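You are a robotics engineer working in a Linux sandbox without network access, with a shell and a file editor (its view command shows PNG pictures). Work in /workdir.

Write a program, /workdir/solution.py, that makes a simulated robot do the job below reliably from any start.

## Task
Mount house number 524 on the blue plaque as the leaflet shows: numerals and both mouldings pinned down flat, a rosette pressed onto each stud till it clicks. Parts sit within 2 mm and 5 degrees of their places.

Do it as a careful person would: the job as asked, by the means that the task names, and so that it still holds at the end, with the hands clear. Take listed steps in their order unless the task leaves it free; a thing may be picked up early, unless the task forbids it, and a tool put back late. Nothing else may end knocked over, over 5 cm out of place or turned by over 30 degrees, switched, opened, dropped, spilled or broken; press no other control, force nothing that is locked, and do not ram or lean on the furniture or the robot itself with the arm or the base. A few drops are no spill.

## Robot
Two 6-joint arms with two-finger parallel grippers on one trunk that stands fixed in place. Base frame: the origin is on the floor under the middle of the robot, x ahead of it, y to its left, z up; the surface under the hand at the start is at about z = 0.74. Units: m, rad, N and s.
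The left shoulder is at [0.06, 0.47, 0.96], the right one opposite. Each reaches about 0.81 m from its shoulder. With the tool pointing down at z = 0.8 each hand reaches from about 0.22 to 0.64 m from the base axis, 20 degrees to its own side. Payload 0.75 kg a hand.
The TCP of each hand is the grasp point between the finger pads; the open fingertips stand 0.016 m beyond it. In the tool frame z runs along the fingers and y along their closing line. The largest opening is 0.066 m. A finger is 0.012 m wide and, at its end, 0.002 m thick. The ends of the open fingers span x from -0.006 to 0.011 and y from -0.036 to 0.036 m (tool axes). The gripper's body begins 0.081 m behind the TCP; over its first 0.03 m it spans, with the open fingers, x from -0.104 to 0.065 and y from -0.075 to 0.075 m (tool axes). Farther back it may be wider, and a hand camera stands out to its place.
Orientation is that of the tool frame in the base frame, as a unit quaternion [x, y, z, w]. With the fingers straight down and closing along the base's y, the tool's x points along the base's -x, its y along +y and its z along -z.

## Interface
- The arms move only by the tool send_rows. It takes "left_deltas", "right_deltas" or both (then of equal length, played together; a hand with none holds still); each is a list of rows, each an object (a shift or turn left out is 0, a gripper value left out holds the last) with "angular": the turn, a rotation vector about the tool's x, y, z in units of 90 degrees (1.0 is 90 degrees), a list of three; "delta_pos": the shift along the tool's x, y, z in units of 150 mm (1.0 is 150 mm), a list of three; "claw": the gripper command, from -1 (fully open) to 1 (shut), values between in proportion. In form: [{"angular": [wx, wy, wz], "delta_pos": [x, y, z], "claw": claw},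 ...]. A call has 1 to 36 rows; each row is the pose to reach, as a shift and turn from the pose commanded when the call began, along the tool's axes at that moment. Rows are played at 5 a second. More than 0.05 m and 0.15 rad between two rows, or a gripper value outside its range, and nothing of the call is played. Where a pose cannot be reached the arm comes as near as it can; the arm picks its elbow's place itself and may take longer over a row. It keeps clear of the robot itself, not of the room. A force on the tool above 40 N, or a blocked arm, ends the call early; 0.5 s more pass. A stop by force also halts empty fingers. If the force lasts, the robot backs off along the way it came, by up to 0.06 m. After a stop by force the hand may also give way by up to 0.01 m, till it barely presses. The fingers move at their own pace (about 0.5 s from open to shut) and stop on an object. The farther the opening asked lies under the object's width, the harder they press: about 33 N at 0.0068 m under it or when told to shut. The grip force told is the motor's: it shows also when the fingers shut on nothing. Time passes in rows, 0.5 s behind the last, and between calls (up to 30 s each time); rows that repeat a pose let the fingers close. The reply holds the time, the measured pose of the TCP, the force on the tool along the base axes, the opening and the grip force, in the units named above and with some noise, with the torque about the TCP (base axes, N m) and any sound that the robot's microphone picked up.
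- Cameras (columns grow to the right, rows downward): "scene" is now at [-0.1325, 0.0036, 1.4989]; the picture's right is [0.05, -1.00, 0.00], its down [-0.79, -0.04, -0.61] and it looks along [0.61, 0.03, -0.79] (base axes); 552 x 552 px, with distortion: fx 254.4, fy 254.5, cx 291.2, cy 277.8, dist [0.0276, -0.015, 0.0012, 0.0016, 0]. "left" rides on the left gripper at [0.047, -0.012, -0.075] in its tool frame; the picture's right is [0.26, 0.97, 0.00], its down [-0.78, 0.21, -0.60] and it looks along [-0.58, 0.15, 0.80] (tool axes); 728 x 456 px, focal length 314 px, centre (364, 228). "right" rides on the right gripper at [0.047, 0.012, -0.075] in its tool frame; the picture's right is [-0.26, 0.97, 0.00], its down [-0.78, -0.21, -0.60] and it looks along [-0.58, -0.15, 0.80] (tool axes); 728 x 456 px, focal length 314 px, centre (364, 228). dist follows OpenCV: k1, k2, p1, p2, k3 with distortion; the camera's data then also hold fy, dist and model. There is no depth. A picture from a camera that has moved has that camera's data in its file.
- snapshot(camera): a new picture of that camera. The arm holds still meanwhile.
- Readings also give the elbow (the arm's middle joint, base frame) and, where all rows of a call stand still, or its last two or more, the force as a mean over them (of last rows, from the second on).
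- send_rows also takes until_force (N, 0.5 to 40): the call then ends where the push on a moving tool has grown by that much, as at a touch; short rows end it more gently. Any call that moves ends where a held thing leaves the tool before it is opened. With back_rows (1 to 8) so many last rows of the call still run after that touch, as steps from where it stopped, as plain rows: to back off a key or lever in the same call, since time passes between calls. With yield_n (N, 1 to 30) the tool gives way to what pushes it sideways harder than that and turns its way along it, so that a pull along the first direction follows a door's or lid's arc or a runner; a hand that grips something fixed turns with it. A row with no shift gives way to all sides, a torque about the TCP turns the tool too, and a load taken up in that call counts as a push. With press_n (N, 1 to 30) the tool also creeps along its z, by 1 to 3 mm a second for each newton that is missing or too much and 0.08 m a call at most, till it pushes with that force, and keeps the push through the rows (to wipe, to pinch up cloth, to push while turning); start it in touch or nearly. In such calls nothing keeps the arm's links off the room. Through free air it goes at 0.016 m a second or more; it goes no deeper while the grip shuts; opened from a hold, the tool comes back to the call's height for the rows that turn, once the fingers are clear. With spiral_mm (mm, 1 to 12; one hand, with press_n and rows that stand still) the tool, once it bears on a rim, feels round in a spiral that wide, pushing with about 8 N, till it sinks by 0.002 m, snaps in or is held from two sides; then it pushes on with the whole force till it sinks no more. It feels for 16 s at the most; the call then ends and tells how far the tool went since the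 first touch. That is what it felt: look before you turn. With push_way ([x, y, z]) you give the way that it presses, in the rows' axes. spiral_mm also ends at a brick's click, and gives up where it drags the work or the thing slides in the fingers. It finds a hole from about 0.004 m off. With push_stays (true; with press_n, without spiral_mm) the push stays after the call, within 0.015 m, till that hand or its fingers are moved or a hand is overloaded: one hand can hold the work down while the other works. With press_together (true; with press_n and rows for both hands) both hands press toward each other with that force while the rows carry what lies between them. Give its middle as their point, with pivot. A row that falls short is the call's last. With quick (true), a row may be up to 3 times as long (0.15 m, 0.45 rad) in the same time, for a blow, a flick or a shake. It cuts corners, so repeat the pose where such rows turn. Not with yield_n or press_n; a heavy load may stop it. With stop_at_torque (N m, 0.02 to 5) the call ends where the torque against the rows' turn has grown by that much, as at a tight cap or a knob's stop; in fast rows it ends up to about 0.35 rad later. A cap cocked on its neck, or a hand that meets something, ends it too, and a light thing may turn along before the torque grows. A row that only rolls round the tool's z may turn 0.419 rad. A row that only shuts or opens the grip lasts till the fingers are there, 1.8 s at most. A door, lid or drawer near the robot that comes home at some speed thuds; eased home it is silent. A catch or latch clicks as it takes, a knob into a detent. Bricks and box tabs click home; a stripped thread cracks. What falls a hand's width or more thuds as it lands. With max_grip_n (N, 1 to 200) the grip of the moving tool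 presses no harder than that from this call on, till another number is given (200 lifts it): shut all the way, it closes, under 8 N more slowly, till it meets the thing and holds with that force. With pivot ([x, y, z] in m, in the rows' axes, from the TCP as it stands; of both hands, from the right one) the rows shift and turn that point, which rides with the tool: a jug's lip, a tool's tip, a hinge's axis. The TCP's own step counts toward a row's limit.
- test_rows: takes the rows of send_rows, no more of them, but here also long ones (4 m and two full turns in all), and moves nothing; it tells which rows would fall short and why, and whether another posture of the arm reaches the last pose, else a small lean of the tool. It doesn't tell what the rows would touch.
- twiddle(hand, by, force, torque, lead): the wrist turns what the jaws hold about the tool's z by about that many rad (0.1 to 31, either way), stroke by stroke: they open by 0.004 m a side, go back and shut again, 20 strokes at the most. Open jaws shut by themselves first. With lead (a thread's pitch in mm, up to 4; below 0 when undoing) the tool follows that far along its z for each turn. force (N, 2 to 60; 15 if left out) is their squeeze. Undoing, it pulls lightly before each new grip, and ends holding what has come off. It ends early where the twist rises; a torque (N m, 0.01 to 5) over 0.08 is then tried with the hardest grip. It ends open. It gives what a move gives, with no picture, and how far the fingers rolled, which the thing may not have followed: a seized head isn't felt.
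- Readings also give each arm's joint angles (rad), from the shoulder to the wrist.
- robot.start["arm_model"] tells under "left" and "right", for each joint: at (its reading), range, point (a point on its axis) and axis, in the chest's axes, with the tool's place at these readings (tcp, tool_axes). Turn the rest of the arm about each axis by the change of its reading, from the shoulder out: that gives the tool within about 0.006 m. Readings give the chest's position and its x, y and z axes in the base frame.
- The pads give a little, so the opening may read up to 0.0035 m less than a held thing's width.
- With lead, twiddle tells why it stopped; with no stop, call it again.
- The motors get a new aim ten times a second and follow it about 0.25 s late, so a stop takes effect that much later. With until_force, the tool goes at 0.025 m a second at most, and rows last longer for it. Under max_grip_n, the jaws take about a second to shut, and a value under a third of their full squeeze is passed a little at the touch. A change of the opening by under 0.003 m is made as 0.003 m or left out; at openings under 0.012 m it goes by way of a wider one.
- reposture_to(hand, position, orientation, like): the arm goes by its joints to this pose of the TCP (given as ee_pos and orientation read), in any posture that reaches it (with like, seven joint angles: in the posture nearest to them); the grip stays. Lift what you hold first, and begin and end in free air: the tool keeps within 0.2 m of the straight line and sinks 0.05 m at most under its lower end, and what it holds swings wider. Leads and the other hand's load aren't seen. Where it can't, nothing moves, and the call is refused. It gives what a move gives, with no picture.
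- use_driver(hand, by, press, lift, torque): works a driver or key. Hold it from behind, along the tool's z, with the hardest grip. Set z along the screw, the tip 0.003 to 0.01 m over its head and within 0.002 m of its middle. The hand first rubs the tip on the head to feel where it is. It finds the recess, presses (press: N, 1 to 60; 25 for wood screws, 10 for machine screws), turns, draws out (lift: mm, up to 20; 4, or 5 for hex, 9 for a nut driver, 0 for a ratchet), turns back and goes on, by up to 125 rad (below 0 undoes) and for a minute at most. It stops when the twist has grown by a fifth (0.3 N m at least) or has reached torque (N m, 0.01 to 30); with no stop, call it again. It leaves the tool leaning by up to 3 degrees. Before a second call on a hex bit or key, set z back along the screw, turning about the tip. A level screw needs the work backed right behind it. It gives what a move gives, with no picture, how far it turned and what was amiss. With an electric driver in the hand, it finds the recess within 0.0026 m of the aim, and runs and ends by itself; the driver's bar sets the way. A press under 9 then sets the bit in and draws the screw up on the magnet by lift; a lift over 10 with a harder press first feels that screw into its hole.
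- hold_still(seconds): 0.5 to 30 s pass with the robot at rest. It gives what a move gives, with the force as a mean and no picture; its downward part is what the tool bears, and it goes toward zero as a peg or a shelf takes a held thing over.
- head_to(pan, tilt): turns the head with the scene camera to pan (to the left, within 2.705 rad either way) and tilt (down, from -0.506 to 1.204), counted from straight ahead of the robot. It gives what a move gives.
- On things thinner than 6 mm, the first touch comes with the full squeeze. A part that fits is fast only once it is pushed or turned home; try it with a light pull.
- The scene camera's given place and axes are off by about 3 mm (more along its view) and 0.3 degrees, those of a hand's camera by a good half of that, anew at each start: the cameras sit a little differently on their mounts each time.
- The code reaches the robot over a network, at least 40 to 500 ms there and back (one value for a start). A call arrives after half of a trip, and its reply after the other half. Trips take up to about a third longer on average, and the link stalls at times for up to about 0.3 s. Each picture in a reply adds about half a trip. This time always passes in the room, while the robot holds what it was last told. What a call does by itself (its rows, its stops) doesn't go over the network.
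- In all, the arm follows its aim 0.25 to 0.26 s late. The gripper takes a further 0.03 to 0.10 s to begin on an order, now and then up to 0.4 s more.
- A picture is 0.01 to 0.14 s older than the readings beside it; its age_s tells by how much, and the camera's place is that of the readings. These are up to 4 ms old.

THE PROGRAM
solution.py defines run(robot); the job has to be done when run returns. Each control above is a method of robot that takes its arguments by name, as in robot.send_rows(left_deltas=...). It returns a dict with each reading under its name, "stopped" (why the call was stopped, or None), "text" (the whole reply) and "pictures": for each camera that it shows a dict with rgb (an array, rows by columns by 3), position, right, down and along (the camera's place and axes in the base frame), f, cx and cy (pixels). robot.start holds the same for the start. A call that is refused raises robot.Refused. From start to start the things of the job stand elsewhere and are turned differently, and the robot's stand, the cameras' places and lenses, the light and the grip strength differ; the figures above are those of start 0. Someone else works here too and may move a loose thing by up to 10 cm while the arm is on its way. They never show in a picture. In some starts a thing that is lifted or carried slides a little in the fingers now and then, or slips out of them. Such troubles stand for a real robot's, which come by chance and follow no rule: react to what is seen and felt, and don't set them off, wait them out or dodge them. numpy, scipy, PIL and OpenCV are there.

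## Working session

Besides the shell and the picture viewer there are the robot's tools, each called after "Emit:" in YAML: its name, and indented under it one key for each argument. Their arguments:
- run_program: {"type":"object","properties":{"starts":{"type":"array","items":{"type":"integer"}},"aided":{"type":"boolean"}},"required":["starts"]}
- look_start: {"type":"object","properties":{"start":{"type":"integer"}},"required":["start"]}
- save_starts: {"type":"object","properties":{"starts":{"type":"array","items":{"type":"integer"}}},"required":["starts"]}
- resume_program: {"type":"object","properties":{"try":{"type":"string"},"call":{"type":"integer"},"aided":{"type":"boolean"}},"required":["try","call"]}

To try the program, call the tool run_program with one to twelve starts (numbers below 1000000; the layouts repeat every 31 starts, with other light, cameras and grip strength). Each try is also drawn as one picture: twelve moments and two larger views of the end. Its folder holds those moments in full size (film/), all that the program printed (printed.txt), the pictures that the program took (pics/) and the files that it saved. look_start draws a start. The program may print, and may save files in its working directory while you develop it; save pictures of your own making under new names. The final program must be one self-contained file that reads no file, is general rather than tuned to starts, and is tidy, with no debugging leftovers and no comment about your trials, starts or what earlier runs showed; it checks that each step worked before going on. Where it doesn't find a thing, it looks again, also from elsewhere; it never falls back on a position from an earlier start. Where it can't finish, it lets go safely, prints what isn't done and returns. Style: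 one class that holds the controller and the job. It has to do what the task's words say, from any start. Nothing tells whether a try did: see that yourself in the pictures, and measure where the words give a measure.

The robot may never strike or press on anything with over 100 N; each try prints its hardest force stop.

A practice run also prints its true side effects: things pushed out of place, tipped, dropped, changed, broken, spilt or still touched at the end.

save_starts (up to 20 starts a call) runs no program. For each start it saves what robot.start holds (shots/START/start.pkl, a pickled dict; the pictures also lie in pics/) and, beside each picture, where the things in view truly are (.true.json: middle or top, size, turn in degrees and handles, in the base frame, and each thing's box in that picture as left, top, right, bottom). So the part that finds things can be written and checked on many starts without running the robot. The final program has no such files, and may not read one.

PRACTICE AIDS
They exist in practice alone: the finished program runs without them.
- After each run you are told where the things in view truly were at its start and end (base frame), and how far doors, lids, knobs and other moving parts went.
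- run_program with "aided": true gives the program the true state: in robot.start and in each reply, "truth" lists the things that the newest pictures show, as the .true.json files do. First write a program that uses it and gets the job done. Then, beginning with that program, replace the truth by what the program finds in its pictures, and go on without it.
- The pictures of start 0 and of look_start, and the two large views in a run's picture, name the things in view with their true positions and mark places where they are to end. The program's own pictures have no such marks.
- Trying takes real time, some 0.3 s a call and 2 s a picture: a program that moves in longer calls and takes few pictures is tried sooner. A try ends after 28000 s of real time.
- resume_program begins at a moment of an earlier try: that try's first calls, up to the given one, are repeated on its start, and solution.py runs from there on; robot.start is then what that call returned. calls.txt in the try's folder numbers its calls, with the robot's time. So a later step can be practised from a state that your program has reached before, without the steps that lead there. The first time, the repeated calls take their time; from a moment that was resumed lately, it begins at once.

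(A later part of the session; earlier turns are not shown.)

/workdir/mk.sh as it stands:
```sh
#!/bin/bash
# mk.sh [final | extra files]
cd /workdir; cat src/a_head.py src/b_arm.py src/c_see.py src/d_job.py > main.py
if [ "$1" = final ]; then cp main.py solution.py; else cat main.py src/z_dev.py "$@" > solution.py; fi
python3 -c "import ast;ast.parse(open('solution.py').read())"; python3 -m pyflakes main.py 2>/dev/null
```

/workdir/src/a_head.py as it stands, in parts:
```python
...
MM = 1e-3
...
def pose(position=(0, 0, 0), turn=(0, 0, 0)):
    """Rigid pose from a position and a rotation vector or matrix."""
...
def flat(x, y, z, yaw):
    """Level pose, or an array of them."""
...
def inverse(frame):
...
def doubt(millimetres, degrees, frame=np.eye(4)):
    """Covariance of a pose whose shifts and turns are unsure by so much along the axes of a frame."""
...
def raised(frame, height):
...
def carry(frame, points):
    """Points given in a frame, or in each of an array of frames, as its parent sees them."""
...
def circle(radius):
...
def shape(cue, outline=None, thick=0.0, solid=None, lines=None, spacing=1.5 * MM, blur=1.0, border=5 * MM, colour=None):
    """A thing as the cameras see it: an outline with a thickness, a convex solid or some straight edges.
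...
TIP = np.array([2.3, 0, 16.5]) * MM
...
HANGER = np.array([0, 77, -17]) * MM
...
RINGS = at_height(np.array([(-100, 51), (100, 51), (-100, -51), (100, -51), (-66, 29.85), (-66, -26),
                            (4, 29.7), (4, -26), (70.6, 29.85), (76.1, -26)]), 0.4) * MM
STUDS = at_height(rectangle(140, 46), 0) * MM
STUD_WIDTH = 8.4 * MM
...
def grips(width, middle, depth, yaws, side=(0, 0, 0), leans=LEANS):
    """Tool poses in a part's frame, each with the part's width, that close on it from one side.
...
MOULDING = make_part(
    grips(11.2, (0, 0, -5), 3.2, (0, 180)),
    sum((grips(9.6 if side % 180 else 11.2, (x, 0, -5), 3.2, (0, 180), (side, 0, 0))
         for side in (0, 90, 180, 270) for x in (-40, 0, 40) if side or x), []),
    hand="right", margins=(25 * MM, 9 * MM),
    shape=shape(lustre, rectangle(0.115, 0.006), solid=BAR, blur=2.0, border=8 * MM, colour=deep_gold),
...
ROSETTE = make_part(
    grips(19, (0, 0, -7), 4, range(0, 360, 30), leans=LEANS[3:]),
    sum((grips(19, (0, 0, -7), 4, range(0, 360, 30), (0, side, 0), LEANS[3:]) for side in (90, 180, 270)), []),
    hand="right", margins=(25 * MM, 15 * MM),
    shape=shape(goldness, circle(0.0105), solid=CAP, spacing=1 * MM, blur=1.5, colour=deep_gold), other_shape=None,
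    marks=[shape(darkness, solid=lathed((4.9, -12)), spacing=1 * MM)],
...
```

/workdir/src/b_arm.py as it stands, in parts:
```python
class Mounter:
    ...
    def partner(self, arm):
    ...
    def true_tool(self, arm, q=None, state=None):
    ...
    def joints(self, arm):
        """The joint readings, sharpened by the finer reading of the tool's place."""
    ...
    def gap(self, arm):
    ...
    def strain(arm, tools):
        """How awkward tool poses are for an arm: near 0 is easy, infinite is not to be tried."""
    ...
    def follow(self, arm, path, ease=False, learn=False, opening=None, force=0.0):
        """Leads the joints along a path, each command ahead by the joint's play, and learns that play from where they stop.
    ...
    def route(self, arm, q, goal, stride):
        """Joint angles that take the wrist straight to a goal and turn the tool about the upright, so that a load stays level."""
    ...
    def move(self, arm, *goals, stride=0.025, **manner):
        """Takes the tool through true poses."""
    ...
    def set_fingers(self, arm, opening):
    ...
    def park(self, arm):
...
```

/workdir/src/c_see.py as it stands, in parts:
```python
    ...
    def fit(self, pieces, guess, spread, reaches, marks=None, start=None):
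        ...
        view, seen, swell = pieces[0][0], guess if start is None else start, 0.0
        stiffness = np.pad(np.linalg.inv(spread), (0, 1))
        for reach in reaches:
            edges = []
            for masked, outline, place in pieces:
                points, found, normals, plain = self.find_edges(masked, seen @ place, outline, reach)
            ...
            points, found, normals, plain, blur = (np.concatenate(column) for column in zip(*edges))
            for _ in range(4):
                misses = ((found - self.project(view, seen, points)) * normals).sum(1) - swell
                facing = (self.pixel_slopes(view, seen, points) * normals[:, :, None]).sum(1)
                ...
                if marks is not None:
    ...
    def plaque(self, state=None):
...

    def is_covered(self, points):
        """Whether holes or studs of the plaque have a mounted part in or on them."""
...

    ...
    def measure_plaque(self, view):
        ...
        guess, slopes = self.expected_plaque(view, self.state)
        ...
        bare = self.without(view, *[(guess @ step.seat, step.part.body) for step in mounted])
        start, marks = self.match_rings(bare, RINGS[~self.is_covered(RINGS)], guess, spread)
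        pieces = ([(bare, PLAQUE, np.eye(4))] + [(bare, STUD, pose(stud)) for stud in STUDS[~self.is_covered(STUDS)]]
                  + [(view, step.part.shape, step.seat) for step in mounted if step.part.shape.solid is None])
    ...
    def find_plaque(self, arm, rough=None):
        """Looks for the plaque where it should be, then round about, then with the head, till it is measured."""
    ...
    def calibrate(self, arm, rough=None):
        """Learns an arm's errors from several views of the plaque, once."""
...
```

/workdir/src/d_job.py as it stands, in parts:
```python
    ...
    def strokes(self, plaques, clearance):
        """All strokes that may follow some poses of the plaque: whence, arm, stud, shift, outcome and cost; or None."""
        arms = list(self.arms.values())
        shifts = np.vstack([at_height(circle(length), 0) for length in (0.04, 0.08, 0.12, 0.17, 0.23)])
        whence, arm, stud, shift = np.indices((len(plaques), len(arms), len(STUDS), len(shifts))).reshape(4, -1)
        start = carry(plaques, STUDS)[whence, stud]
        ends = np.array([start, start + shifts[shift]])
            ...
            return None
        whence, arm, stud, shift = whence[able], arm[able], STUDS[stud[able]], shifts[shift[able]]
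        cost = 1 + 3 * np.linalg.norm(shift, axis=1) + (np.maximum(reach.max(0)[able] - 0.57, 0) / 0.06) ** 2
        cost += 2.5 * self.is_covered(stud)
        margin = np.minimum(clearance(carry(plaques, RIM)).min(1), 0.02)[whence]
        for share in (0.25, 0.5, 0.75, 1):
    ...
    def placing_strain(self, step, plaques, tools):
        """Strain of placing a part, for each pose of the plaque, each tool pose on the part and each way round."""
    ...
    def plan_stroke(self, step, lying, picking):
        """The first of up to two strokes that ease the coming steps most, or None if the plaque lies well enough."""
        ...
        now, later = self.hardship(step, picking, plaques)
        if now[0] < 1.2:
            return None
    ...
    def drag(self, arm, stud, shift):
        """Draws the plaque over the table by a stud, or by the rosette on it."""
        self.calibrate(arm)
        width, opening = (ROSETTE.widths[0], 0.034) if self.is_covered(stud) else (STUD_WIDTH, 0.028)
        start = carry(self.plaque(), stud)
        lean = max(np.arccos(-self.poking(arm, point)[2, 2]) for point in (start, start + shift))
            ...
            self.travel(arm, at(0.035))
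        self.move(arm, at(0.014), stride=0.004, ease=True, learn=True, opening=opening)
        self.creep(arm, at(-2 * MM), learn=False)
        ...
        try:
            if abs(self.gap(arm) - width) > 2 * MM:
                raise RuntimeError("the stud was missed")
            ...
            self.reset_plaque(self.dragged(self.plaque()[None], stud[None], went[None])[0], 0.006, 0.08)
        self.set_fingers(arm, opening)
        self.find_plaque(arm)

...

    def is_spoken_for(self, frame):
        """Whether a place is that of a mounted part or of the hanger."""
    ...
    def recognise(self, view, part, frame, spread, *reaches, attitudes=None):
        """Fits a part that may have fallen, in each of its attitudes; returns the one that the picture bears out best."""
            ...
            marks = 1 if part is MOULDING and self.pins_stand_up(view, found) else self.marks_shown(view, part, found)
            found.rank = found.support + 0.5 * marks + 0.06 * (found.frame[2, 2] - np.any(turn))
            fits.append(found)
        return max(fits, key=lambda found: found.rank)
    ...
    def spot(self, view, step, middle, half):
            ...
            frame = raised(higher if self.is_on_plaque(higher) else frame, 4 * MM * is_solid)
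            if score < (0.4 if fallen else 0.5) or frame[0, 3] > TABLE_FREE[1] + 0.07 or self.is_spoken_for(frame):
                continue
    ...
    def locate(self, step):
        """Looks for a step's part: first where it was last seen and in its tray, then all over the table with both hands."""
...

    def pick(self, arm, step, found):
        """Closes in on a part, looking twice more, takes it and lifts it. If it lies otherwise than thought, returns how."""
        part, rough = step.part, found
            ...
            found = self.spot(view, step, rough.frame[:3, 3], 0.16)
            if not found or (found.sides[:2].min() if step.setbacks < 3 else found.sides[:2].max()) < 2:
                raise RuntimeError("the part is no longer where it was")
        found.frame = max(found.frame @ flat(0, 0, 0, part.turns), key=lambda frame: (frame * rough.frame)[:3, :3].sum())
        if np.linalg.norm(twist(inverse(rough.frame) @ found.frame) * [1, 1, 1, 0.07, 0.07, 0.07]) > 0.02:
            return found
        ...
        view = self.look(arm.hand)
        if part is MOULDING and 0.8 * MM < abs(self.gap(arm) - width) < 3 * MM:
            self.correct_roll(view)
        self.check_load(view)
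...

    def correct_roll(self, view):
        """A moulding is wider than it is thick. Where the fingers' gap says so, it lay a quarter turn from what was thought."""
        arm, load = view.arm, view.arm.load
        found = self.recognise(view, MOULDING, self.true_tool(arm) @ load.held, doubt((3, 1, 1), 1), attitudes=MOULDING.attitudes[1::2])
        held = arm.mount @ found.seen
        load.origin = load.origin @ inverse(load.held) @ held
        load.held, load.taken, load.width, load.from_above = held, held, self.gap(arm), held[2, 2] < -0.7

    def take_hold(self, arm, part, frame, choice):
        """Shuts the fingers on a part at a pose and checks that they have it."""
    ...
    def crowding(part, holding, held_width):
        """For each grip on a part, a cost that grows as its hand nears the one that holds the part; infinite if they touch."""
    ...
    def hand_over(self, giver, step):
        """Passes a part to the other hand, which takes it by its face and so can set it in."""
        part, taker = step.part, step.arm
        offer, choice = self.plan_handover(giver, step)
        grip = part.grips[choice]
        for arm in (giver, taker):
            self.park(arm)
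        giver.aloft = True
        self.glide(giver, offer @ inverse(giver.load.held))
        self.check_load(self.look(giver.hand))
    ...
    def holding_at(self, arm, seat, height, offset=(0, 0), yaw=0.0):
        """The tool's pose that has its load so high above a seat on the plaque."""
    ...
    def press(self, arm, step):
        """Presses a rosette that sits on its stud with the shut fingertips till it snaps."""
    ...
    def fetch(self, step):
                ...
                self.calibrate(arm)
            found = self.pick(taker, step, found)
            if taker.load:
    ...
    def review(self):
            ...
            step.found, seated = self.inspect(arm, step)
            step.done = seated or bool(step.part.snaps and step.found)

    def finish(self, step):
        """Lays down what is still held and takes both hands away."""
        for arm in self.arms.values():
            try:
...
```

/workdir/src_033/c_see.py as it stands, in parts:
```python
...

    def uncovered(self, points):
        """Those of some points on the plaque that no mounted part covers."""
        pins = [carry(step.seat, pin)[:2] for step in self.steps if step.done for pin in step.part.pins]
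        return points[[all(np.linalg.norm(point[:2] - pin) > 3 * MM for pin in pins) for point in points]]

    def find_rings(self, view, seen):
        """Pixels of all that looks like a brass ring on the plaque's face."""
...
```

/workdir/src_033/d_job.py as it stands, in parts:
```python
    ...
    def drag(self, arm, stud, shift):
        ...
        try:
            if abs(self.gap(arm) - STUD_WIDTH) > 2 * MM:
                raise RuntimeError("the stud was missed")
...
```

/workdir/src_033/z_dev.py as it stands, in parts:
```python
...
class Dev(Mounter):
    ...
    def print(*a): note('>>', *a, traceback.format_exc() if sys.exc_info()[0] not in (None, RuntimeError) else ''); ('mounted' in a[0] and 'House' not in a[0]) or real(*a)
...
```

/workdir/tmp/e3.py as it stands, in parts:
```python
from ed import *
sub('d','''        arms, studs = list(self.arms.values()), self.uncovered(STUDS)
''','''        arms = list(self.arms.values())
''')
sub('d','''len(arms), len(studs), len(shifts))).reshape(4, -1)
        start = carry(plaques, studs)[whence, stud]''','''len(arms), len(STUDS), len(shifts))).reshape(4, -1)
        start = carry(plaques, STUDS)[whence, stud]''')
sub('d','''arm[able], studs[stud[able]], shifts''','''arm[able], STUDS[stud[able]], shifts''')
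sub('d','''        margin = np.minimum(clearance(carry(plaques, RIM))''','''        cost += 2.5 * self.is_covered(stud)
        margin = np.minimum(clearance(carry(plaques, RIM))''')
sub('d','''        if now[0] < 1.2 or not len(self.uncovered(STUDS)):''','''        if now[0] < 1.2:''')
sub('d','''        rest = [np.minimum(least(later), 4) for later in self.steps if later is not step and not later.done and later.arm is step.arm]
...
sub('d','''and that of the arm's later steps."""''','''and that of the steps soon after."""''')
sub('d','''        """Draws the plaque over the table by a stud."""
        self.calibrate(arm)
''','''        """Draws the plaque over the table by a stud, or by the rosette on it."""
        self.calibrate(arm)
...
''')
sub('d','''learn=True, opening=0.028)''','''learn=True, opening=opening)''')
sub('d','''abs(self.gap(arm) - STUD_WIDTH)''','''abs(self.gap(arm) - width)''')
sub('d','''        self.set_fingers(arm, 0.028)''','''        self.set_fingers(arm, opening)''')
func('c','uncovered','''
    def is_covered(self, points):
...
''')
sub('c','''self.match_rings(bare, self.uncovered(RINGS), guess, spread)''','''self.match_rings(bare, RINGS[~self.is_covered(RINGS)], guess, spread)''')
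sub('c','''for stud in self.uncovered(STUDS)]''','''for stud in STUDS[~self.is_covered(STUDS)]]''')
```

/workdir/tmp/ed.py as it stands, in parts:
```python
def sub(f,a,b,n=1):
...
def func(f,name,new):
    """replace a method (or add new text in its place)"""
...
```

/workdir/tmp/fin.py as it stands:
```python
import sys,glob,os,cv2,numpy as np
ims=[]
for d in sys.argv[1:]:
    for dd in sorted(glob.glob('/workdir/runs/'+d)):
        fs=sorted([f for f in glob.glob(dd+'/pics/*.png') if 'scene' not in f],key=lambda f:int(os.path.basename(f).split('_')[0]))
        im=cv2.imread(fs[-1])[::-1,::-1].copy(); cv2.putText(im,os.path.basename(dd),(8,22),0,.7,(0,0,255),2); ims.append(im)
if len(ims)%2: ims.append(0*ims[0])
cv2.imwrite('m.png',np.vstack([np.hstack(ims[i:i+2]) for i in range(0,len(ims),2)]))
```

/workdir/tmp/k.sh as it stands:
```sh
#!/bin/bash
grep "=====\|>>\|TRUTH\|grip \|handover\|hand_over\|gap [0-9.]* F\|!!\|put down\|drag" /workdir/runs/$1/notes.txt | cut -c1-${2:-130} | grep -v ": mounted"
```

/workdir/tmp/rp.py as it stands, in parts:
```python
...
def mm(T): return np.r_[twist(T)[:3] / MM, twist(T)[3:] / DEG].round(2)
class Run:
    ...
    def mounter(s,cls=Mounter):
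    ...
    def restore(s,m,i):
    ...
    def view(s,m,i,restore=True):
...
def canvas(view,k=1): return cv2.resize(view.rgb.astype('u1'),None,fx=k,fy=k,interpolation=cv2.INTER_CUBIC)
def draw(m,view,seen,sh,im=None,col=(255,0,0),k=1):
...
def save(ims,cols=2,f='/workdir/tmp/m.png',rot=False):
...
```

View /workdir/tmp/m.png

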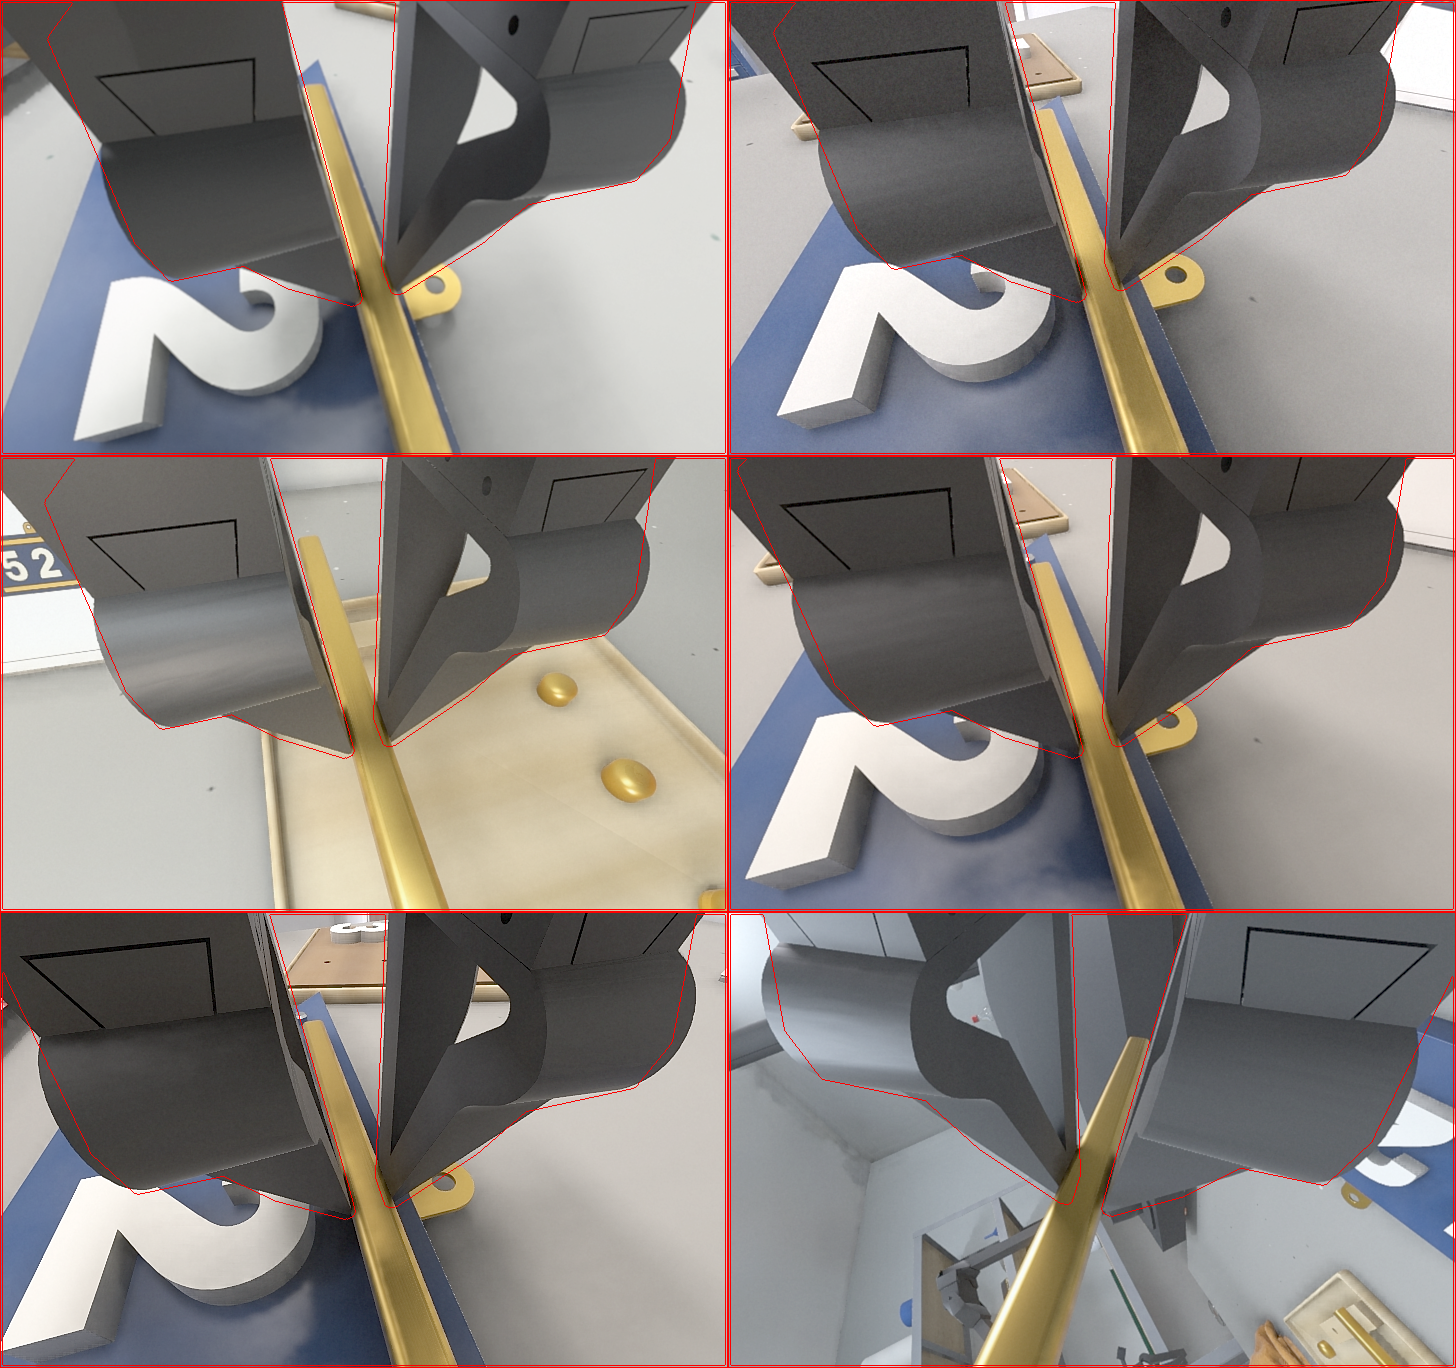

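```bash
cd /workdir/tmp; cat > t17.py <<'E'
from rp import *
r=Run(35,25); m=r.mounter(); v=r.view(m,313); r.restore(m,314); g=m.arms['right']; step=m.steps[3]; step.arm=m.arms['left']; part=MOULDING
print(mm(g.load.held))
c=m.crowding(part,inverse(g.load.held),g.load.width); p=m.placing_strain(step,m.plaque()[None],part.grips)[0].min(1)
for i in np.flatnonzero(part.from_above): print(i,mm(part.grips[i]@pose(TIP))[[0,4]],c[i].round(2),p[i].round(2),end=' | ')
print(mm(m.plaque()))
im=canvas(v); draw(m,v,inverse(g.mount)@g.load.held,part.shape,im,(0,255,0)); v2=r.view(m,306); v3=r.view(m,327); v4=r.view(m,349)
save([im,canvas(v2),canvas(v3),canvas(v4)],2,rot=True)
E
python3 t17.py
```

```text
[ 2.14 -4.7  12.05 89.87  3.64 -3.24]
0 [  -0.81 -156.  ] inf inf | 1 [  -0.55 -164.  ] inf inf | 2 [  -0.28 -172.  ] inf inf | 3 [  0. 180.] inf inf | 4 [  0.28 172.  ] inf inf | 5 [  0.55 164.  ] inf inf | 6 [  0.81 156.  ] inf inf | 7 [  1.06 148.  ] inf inf | 8 [  1.29 140.  ] inf inf | 9 [ 0.81 -0.  ] inf inf | 10 [ 0.55 -0.  ] inf inf | 11 [ 0.28 -0.  ] inf inf | 12 [ 0. -0.] inf inf | 13 [-0.28  0.  ] inf inf | 14 [-0.55  0.  ] inf inf | 15 [-0.81  0.  ] inf inf | 16 [-1.06  0.  ] inf inf | 17 [-1.29  0.  ] inf inf | 18 [ -40.81 -156.  ] inf inf | 19 [ -40.55 -164.  ] inf inf | 20 [ -40.28 -172.  ] 1.23 inf | 21 [-40. 180.] 0.47 inf | 22 [-39.72 172.  ] 0.16 inf | 23 [-39.45 164.  ] 0.06 inf | 24 [-39.19 156.  ] 0.03 inf | 25 [-38.94 148.  ] 0.02 inf | 26 [-38.71 140.  ] 0.02 inf | 27 [-39.19  -0.  ] 0.02 inf | 28 [-39.45  -0.  ] 0.03 inf | 29 [-39.72  -0.  ] 0.05 inf | 30 [-40.  -0.] 0.12 inf | 31 [-40.28   0.  ] 0.32 inf | 32 [-40.55   0.  ] 0.83 inf | 33 [-40.81   0.  ] 2.15 inf | 34 [-41.06   0.  ] inf inf | 35 [-41.29   0.  ] inf inf | 36 [  39.19 -156.  ] 0.03 inf | 37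 [  39.45 -164.  ] 0.02 inf | 38 [  39.72 -172.  ] 0.04 inf | 39 [ 40. 180.] 0.09 inf | 40 [ 40.28 172.  ] 0.25 inf | 41 [ 40.55 164.  ] 0.65 inf | 42 [ 40.81 156.  ] 1.75 inf | 43 [ 41.06 148.  ] inf inf | 44 [ 41.29 140.  ] inf inf | 45 [40.81 -0.  ] inf inf | 46 [40.55 -0.  ] 2.59 inf | 47 [40.28 -0.  ] 0.98 inf | 48 [40. -0.] 0.37 inf | 49 [39.72  0.  ] 0.12 inf | 50 [39.45  0.  ] 0.05 inf | 51 [39.19  0.  ] 0.02 inf | 52 [38.94  0.  ] 0.02 inf | 53 [38.71  0.  ] 0.03 inf | [410.35 -42.49 758.9    0.     0.   179.95]
```

View /workdir/tmp/m.png

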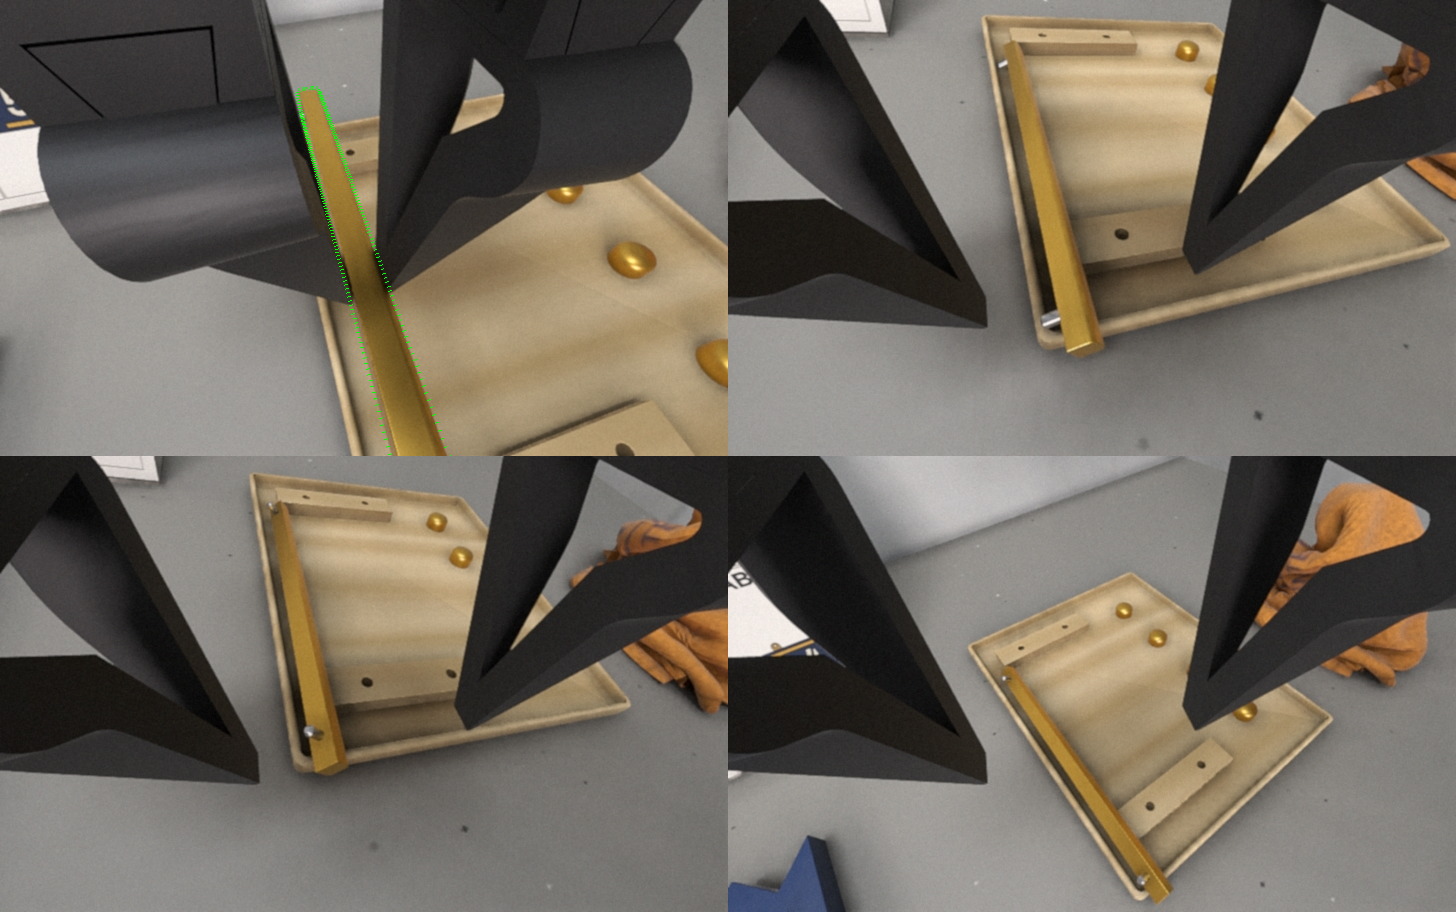

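```bash
cd /workdir/tmp; F='glide\|  plaque\|offered\|recover\|in step\|sink'; ./k.sh 035_start10 150 | awk '/rosette t/{p=1} p' | head -60; python3 fin.py 035_start10
```

```text
 470 ===== lower right rosette t 913.8
 472 drag left [ 0.14  -0.046] [ 0.04  -0.069] expect [318.6 -71.2  87.2]
 485 grip right 2 placer right lean 16 tilt 0 strain 0.64 1.02
 495   gap 0.0189 F [-4.9, -1.5, 3.8]
 500 >> lower right rosette: TEST DROP; trying again 
 504   TRUTH ('gold rosette', [0.527, -0.157, 0.746], 95.0, 0) mine tilt 1
 504 grip right 14 placer right lean 16 tilt 0 strain 0.67 1.02
 512   gap 0.0189 F [-2.5, -1.1, 5.2]
 530 !! ['heard: snap']
 534 ===== upper right rosette t 1033.0
 536   TRUTH ('gold rosette', [0.532, -0.365, 0.75], 95.0, 0) mine tilt 1
 536 grip right 7 placer right lean 8 tilt 0 strain 0.16 0.29
 544   gap 0.0187 F [-9.0, -2.8, 4.3]
 551 >> upper right rosette: TEST DROP tilted; trying again 
 556   TRUTH ('gold rosette', [0.45, -0.208, 0.759], 69.0, 104) mine tilt 92
 556 grip right 283 placer left lean 98 tilt 92 strain 0.11 inf
 564   gap 0.0189 F [-8.2, -4.9, 1.1]
 566 handover right offer [340.   60.  960.    2.8  79.6  89.4] grip 48 q [ 0.95  0.51  1.27  0.5   0.9  -0.18] [ 0.57  0.61  1.46  1.24  1.48 -0.07]
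 577   gap 0.0189 F [-2.1, 1.6, 3.3]
 600 !! ['heard: snap']
 604 ===== lower left rosette t 1169.6
 607   TRUTH ('gold rosette', [0.475, -0.37, 0.75], 95.0, 0) mine tilt 1
 607 grip right 0 placer right lean 0 tilt 0 strain 0.01 0.14
 615   gap 0.0189 F [-3.3, -0.7, 4.1]
 621 !! ['heard: thud']
 622 >> lower left rosette: TEST DROP tilted; trying again 
 627   TRUTH ('gold rosette', [0.59, -0.36, 0.75], 95.0, 0) mine tilt 1
 627 grip right 66 placer right lean 0 tilt 0 strain 0.0 0.14
 635   gap 0.0189 F [-2.1, -1.0, 2.7]
 653 !! ['heard: snap']
 657 ===== upper left rosette t 1267.8
 659   TRUTH ('gold rosette', [0.503, -0.375, 0.754], 134.0, 90) mine tilt 89
 659 drag left [0.14  0.046] [0.085 0.147] expect [367.6  75.7  71.4]
 667 !! ['heard: pop']
 673 grip right 223 placer left lean 98 tilt 89 strain 0.24 inf
 682   gap 0.0187 F [-3.8, -0.6, 2.9]
 684 handover right offer [340.   60.  960.  -35.   64.5  36.7] grip 61 q [ 0.96  0.51  1.26  0.45  0.91 -0.12] [ 0.57  0.52  1.59  1.28  1.35 -0.14]
 695   gap 0.0187 F [-1.9, 1.5, 2.1]
 706 >> upper left rosette: TEST DROP tilted; trying again 
 713   TRUTH ('gold rosette', [0.33, 0.005, 0.776], -41.0, 0) mine tilt None
 715   TRUTH ('gold rosette', [0.33, 0.005, 0.776], -41.0, 0) mine tilt None
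 717   TRUTH ('gold rosette', [0.33, 0.005, 0.776], -41.0, 0) mine tilt None
 719   TRUTH ('gold rosette', [0.33, 0.005, 0.776], -41.0, 0) mine tilt None
 721   TRUTH ('gold rosette', [0.33, 0.005, 0.776], -41.0, 0) mine tilt None
 723   TRUTH ('gold rosette', [0.33, 0.005, 0.776], -41.0, 0) mine tilt None
 726   TRUTH ('gold rosette', [0.33, 0.005, 0.776], -41.0, 0) mine tilt None
 728   TRUTH ('gold rosette', [0.33, 0.005, 0.776], -41.0, 0) mine tilt None
 731   TRUTH ('gold rosette', [0.377, -0.084, 0.765], 116.0, 0) mine tilt 89
 731 grip right 282 placer left lean 90 tilt 89 strain 2.63 inf
 734   TRUTH ('gold rosette', [0.33, 0.005, 0.776], -41.0, 0) mine tilt None
 734 >> upper left rosette: the part is no longer where it was; trying again 
 738   TRUTH ('gold rosette', [0.33, 0.005, 0.776], -41.0, 0) mine tilt None
 740   TRUTH ('gold rosette', [0.33, 0.005, 0.776], -41.0, 0) mine tilt None
 742   TRUTH ('gold rosette', [0.33, 0.005, 0.776], -41.0, 0) mine tilt None
 744   TRUTH ('gold rosette', [0.33, 0.005, 0.776], -41.0, 0) mine tilt None
 746   TRUTH ('gold rosette', [0.33, 0.005, 0.776], -41.0, 0) mine tilt None
 748   TRUTH ('gold rosette', [0.33, 0.005, 0.776], -41.0, 0) mine tilt None
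 751   TRUTH ('gold rosette', [0.33, 0.005, 0.776], -41.0, 0) mine tilt None
 753   TRUTH ('gold rosette', [0.33, 0.005, 0.776], -41.0, 0) mine tilt None
 756   TRUTH ('gold rosette', [0.377, -0.084, 0.765], 116.0, 0) mine tilt 90
```

```bash
cd /workdir/tmp; cat > e5.py <<'E'
from ed import *
# only bare studs, and only empty hands
sub('d','''        arms = list(self.arms.values())
''','''        arms, studs = [arm for arm in self.arms.values() if not arm.load], self.uncovered(STUDS)
''')
sub('d','''len(arms), len(STUDS), len(shifts))).reshape(4, -1)
        start = carry(plaques, STUDS)[whence, stud]''','''len(arms), len(studs), len(shifts))).reshape(4, -1)
        start = carry(plaques, studs)[whence, stud]''')
sub('d','''arm[able], STUDS[stud[able]], shifts''','''arm[able], studs[stud[able]], shifts''')
sub('d','''        cost += 2.5 * self.is_covered(stud)
''','')
sub('d','''        if now[0] < 1.2:''','''        if now[0] < 1.2 or not len(self.uncovered(STUDS)):''')
sub('d','''by a stud, or by the rosette on it."""
        self.calibrate(arm)
        width, opening = (ROSETTE.widths[0], 0.034) if self.is_covered(stud) else (STUD_WIDTH, 0.028)
''','''by a stud."""
        self.calibrate(arm)
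''')
sub('d','''learn=True, opening=opening)''','''learn=True, opening=0.028)''')
sub('d','''abs(self.gap(arm) - width) > 2 * MM''','''abs(self.gap(arm) - STUD_WIDTH) > 2 * MM''')
sub('d','''        self.set_fingers(arm, opening)
        self.find_plaque(arm)''','''        self.set_fingers(arm, 0.028)
        self.find_plaque(arm)''')
func('c','is_covered','''
    def uncovered(self, points):
        """Those of some points on the plaque that no mounted part covers."""
        pins = [carry(step.seat, pin)[:2] for step in self.steps if step.done for pin in step.part.pins]
        return points[[all(np.linalg.norm(point[:2] - pin) > 3 * MM for pin in pins) for point in points]]
''')
sub('c','''RINGS[~self.is_covered(RINGS)]''','''self.uncovered(RINGS)''')
sub('c','''STUDS[~self.is_covered(STUDS)]''','''self.uncovered(STUDS)''')
# plaque drawn near for a late handover
sub('d','''        part, taker = step.part, step.arm
        offer''','''        part, taker = step.part, step.arm
        for _ in range(3):
            stroke = self.plan_stroke(step, giver.load.origin, np.zeros(part.from_above.sum()))
            if stroke is None:
                break
            self.drag(*stroke)
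        offer''')
# roll in the hand
func('d','correct_roll','''
    def correct_roll(self, view):
        """Settles which side of a held moulding is up, by its pins and by the fingers' gap: it is wider than it is thick."""
        arm, load = view.arm, view.arm.load
        turns = MOULDING.attitudes[int(abs(self.gap(arm) - load.width) > 0.8 * MM)::2]
        change = self.recognise(view, MOULDING, self.true_tool(arm) @ load.held, doubt((3, 1, 1), 1), attitudes=turns).change
        load.origin, load.held, load.taken = load.origin @ change, load.held @ change, load.held @ change
        load.width, load.from_above = self.gap(arm), load.held[2, 2] < -0.7
''')
sub('d','''        if part is MOULDING and 0.8 * MM < abs(self.gap(arm) - width) < 3 * MM:
''','''        if part is MOULDING and abs(self.gap(arm) - width) < 3 * MM:
''')
sub('d','''            found.rank = found.support + 0.5 * marks + 0.06 * (found.frame[2, 2] - np.any(turn))
''','''            found.rank, found.change = found.support + 0.5 * marks + 0.06 * (found.frame[2, 2] - np.any(turn)), change
''')
# parts that lie on mounted ones of the other colour
func('d','is_spoken_for','''
    def is_spoken_for(self, part, frame):
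        """Whether a place is that of the hanger or of a mounted part that could be taken for this one."""
        place = carry(inverse(self.plaque()), frame[:3, 3])
        taken = [(step.seat, step.part.shape.outline) for step in self.steps if step.done and step.part.shape.colour is part.shape.colour]
        return any(np.all(np.abs(place - seat[:3, 3])[:2] < np.abs(outline).max(0) + 8 * MM)
                   for seat, outline in taken + [(pose(HANGER), circle(0.008))])
''')
sub('d','''self.is_spoken_for(frame)''','''self.is_spoken_for(part, frame)''')
# growing tolerance
sub('d','''    def pick(self, arm, step, found):
        """Closes in on a part, looking twice more, takes it and lifts it. If it lies otherwise than thought, returns how."""''',
'''    def pick(self, arm, step, found, leeway):
        """Closes in on a part, looking twice more, takes it and lifts it. If it lies far otherwise than thought, returns how."""''')
sub('d','''0.07, 0.07, 0.07]) > 0.02:''','''0.07, 0.07, 0.07]) > leeway:''')
sub('d','''        for _ in range(4):
            found = found or self.locate(step)''','''        for leeway in (0.02, 0.03, 0.05, 0.08):
            found = found or self.locate(step)''')
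sub('d','''self.pick(taker, step, found)''','''self.pick(taker, step, found, leeway)''')
sub('d','''if step.setbacks < 3 else''','''if step.setbacks < 2 else''')
sub('d','''            step.done = seated or bool(step.part.snaps and step.found)
''','''            step.done = seated or bool(step.part.snaps and step.found)
            if step.done and not seated:
                self.snapped = False
                self.press(step.arm, step)
''')
E
python3 e5.py; cd ..; cat > expL.py <<'E'

class Ex(Dev):
    """drops every part once, with a level hand, over its tray or on its way"""
    def place(m, arm, step):
        if not hasattr(m, 'rng'): m.rng = np.random.default_rng(int(P.start['left_ee_pos'][0] * 1e4) + int(P.start['right_ee_pos'][1] * -1e4)); m.dropped = []
        if step.name in m.dropped: return super().place(arm, step)
        m.dropped.append(step.name); rng = m.rng
        here = m.true_tool(arm); strain = m.placing_strain(step, m.plaque()[None], inverse(arm.load.held)[None])[0, 0]
        goal = m.holding_at(arm, step.seat @ flat(0, 0, 0, step.part.turns[strain.argmin()]), 0.048)
        m.park(m.partner(arm)); path = m.route(arm, m.joints(arm), goal, 0.025)
        k = 0 if rng.random() < 0.4 else rng.integers(1, len(path) + 1); o = min(m.gap(arm) + 0.008, 0.066)
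        if k: m.follow(arm, path[:k])
        if k and path[k:k + 2]: m.follow(arm, path[k:k + 2], opening=o)
        else: m.move(arm, raised(m.true_tool(arm), 0.01), opening=o)
        m.set_fingers(arm, 0)
        raise RuntimeError(f'TEST DROP {k}/{len(path)}')
E
sed -n '/def spot/,$p' expK.py >> expL.py; ./mk.sh expL.py; tail -12 expL.py | head -4
```

```text
        if k and path[k:k + 2]: m.follow(arm, path[k:k + 2], opening=o)
        else: m.move(arm, raised(m.true_tool(arm), 0.01), opening=o)
        m.set_fingers(arm, 0)
        raise RuntimeError(f'TEST DROP {k}/{len(path)}')
```

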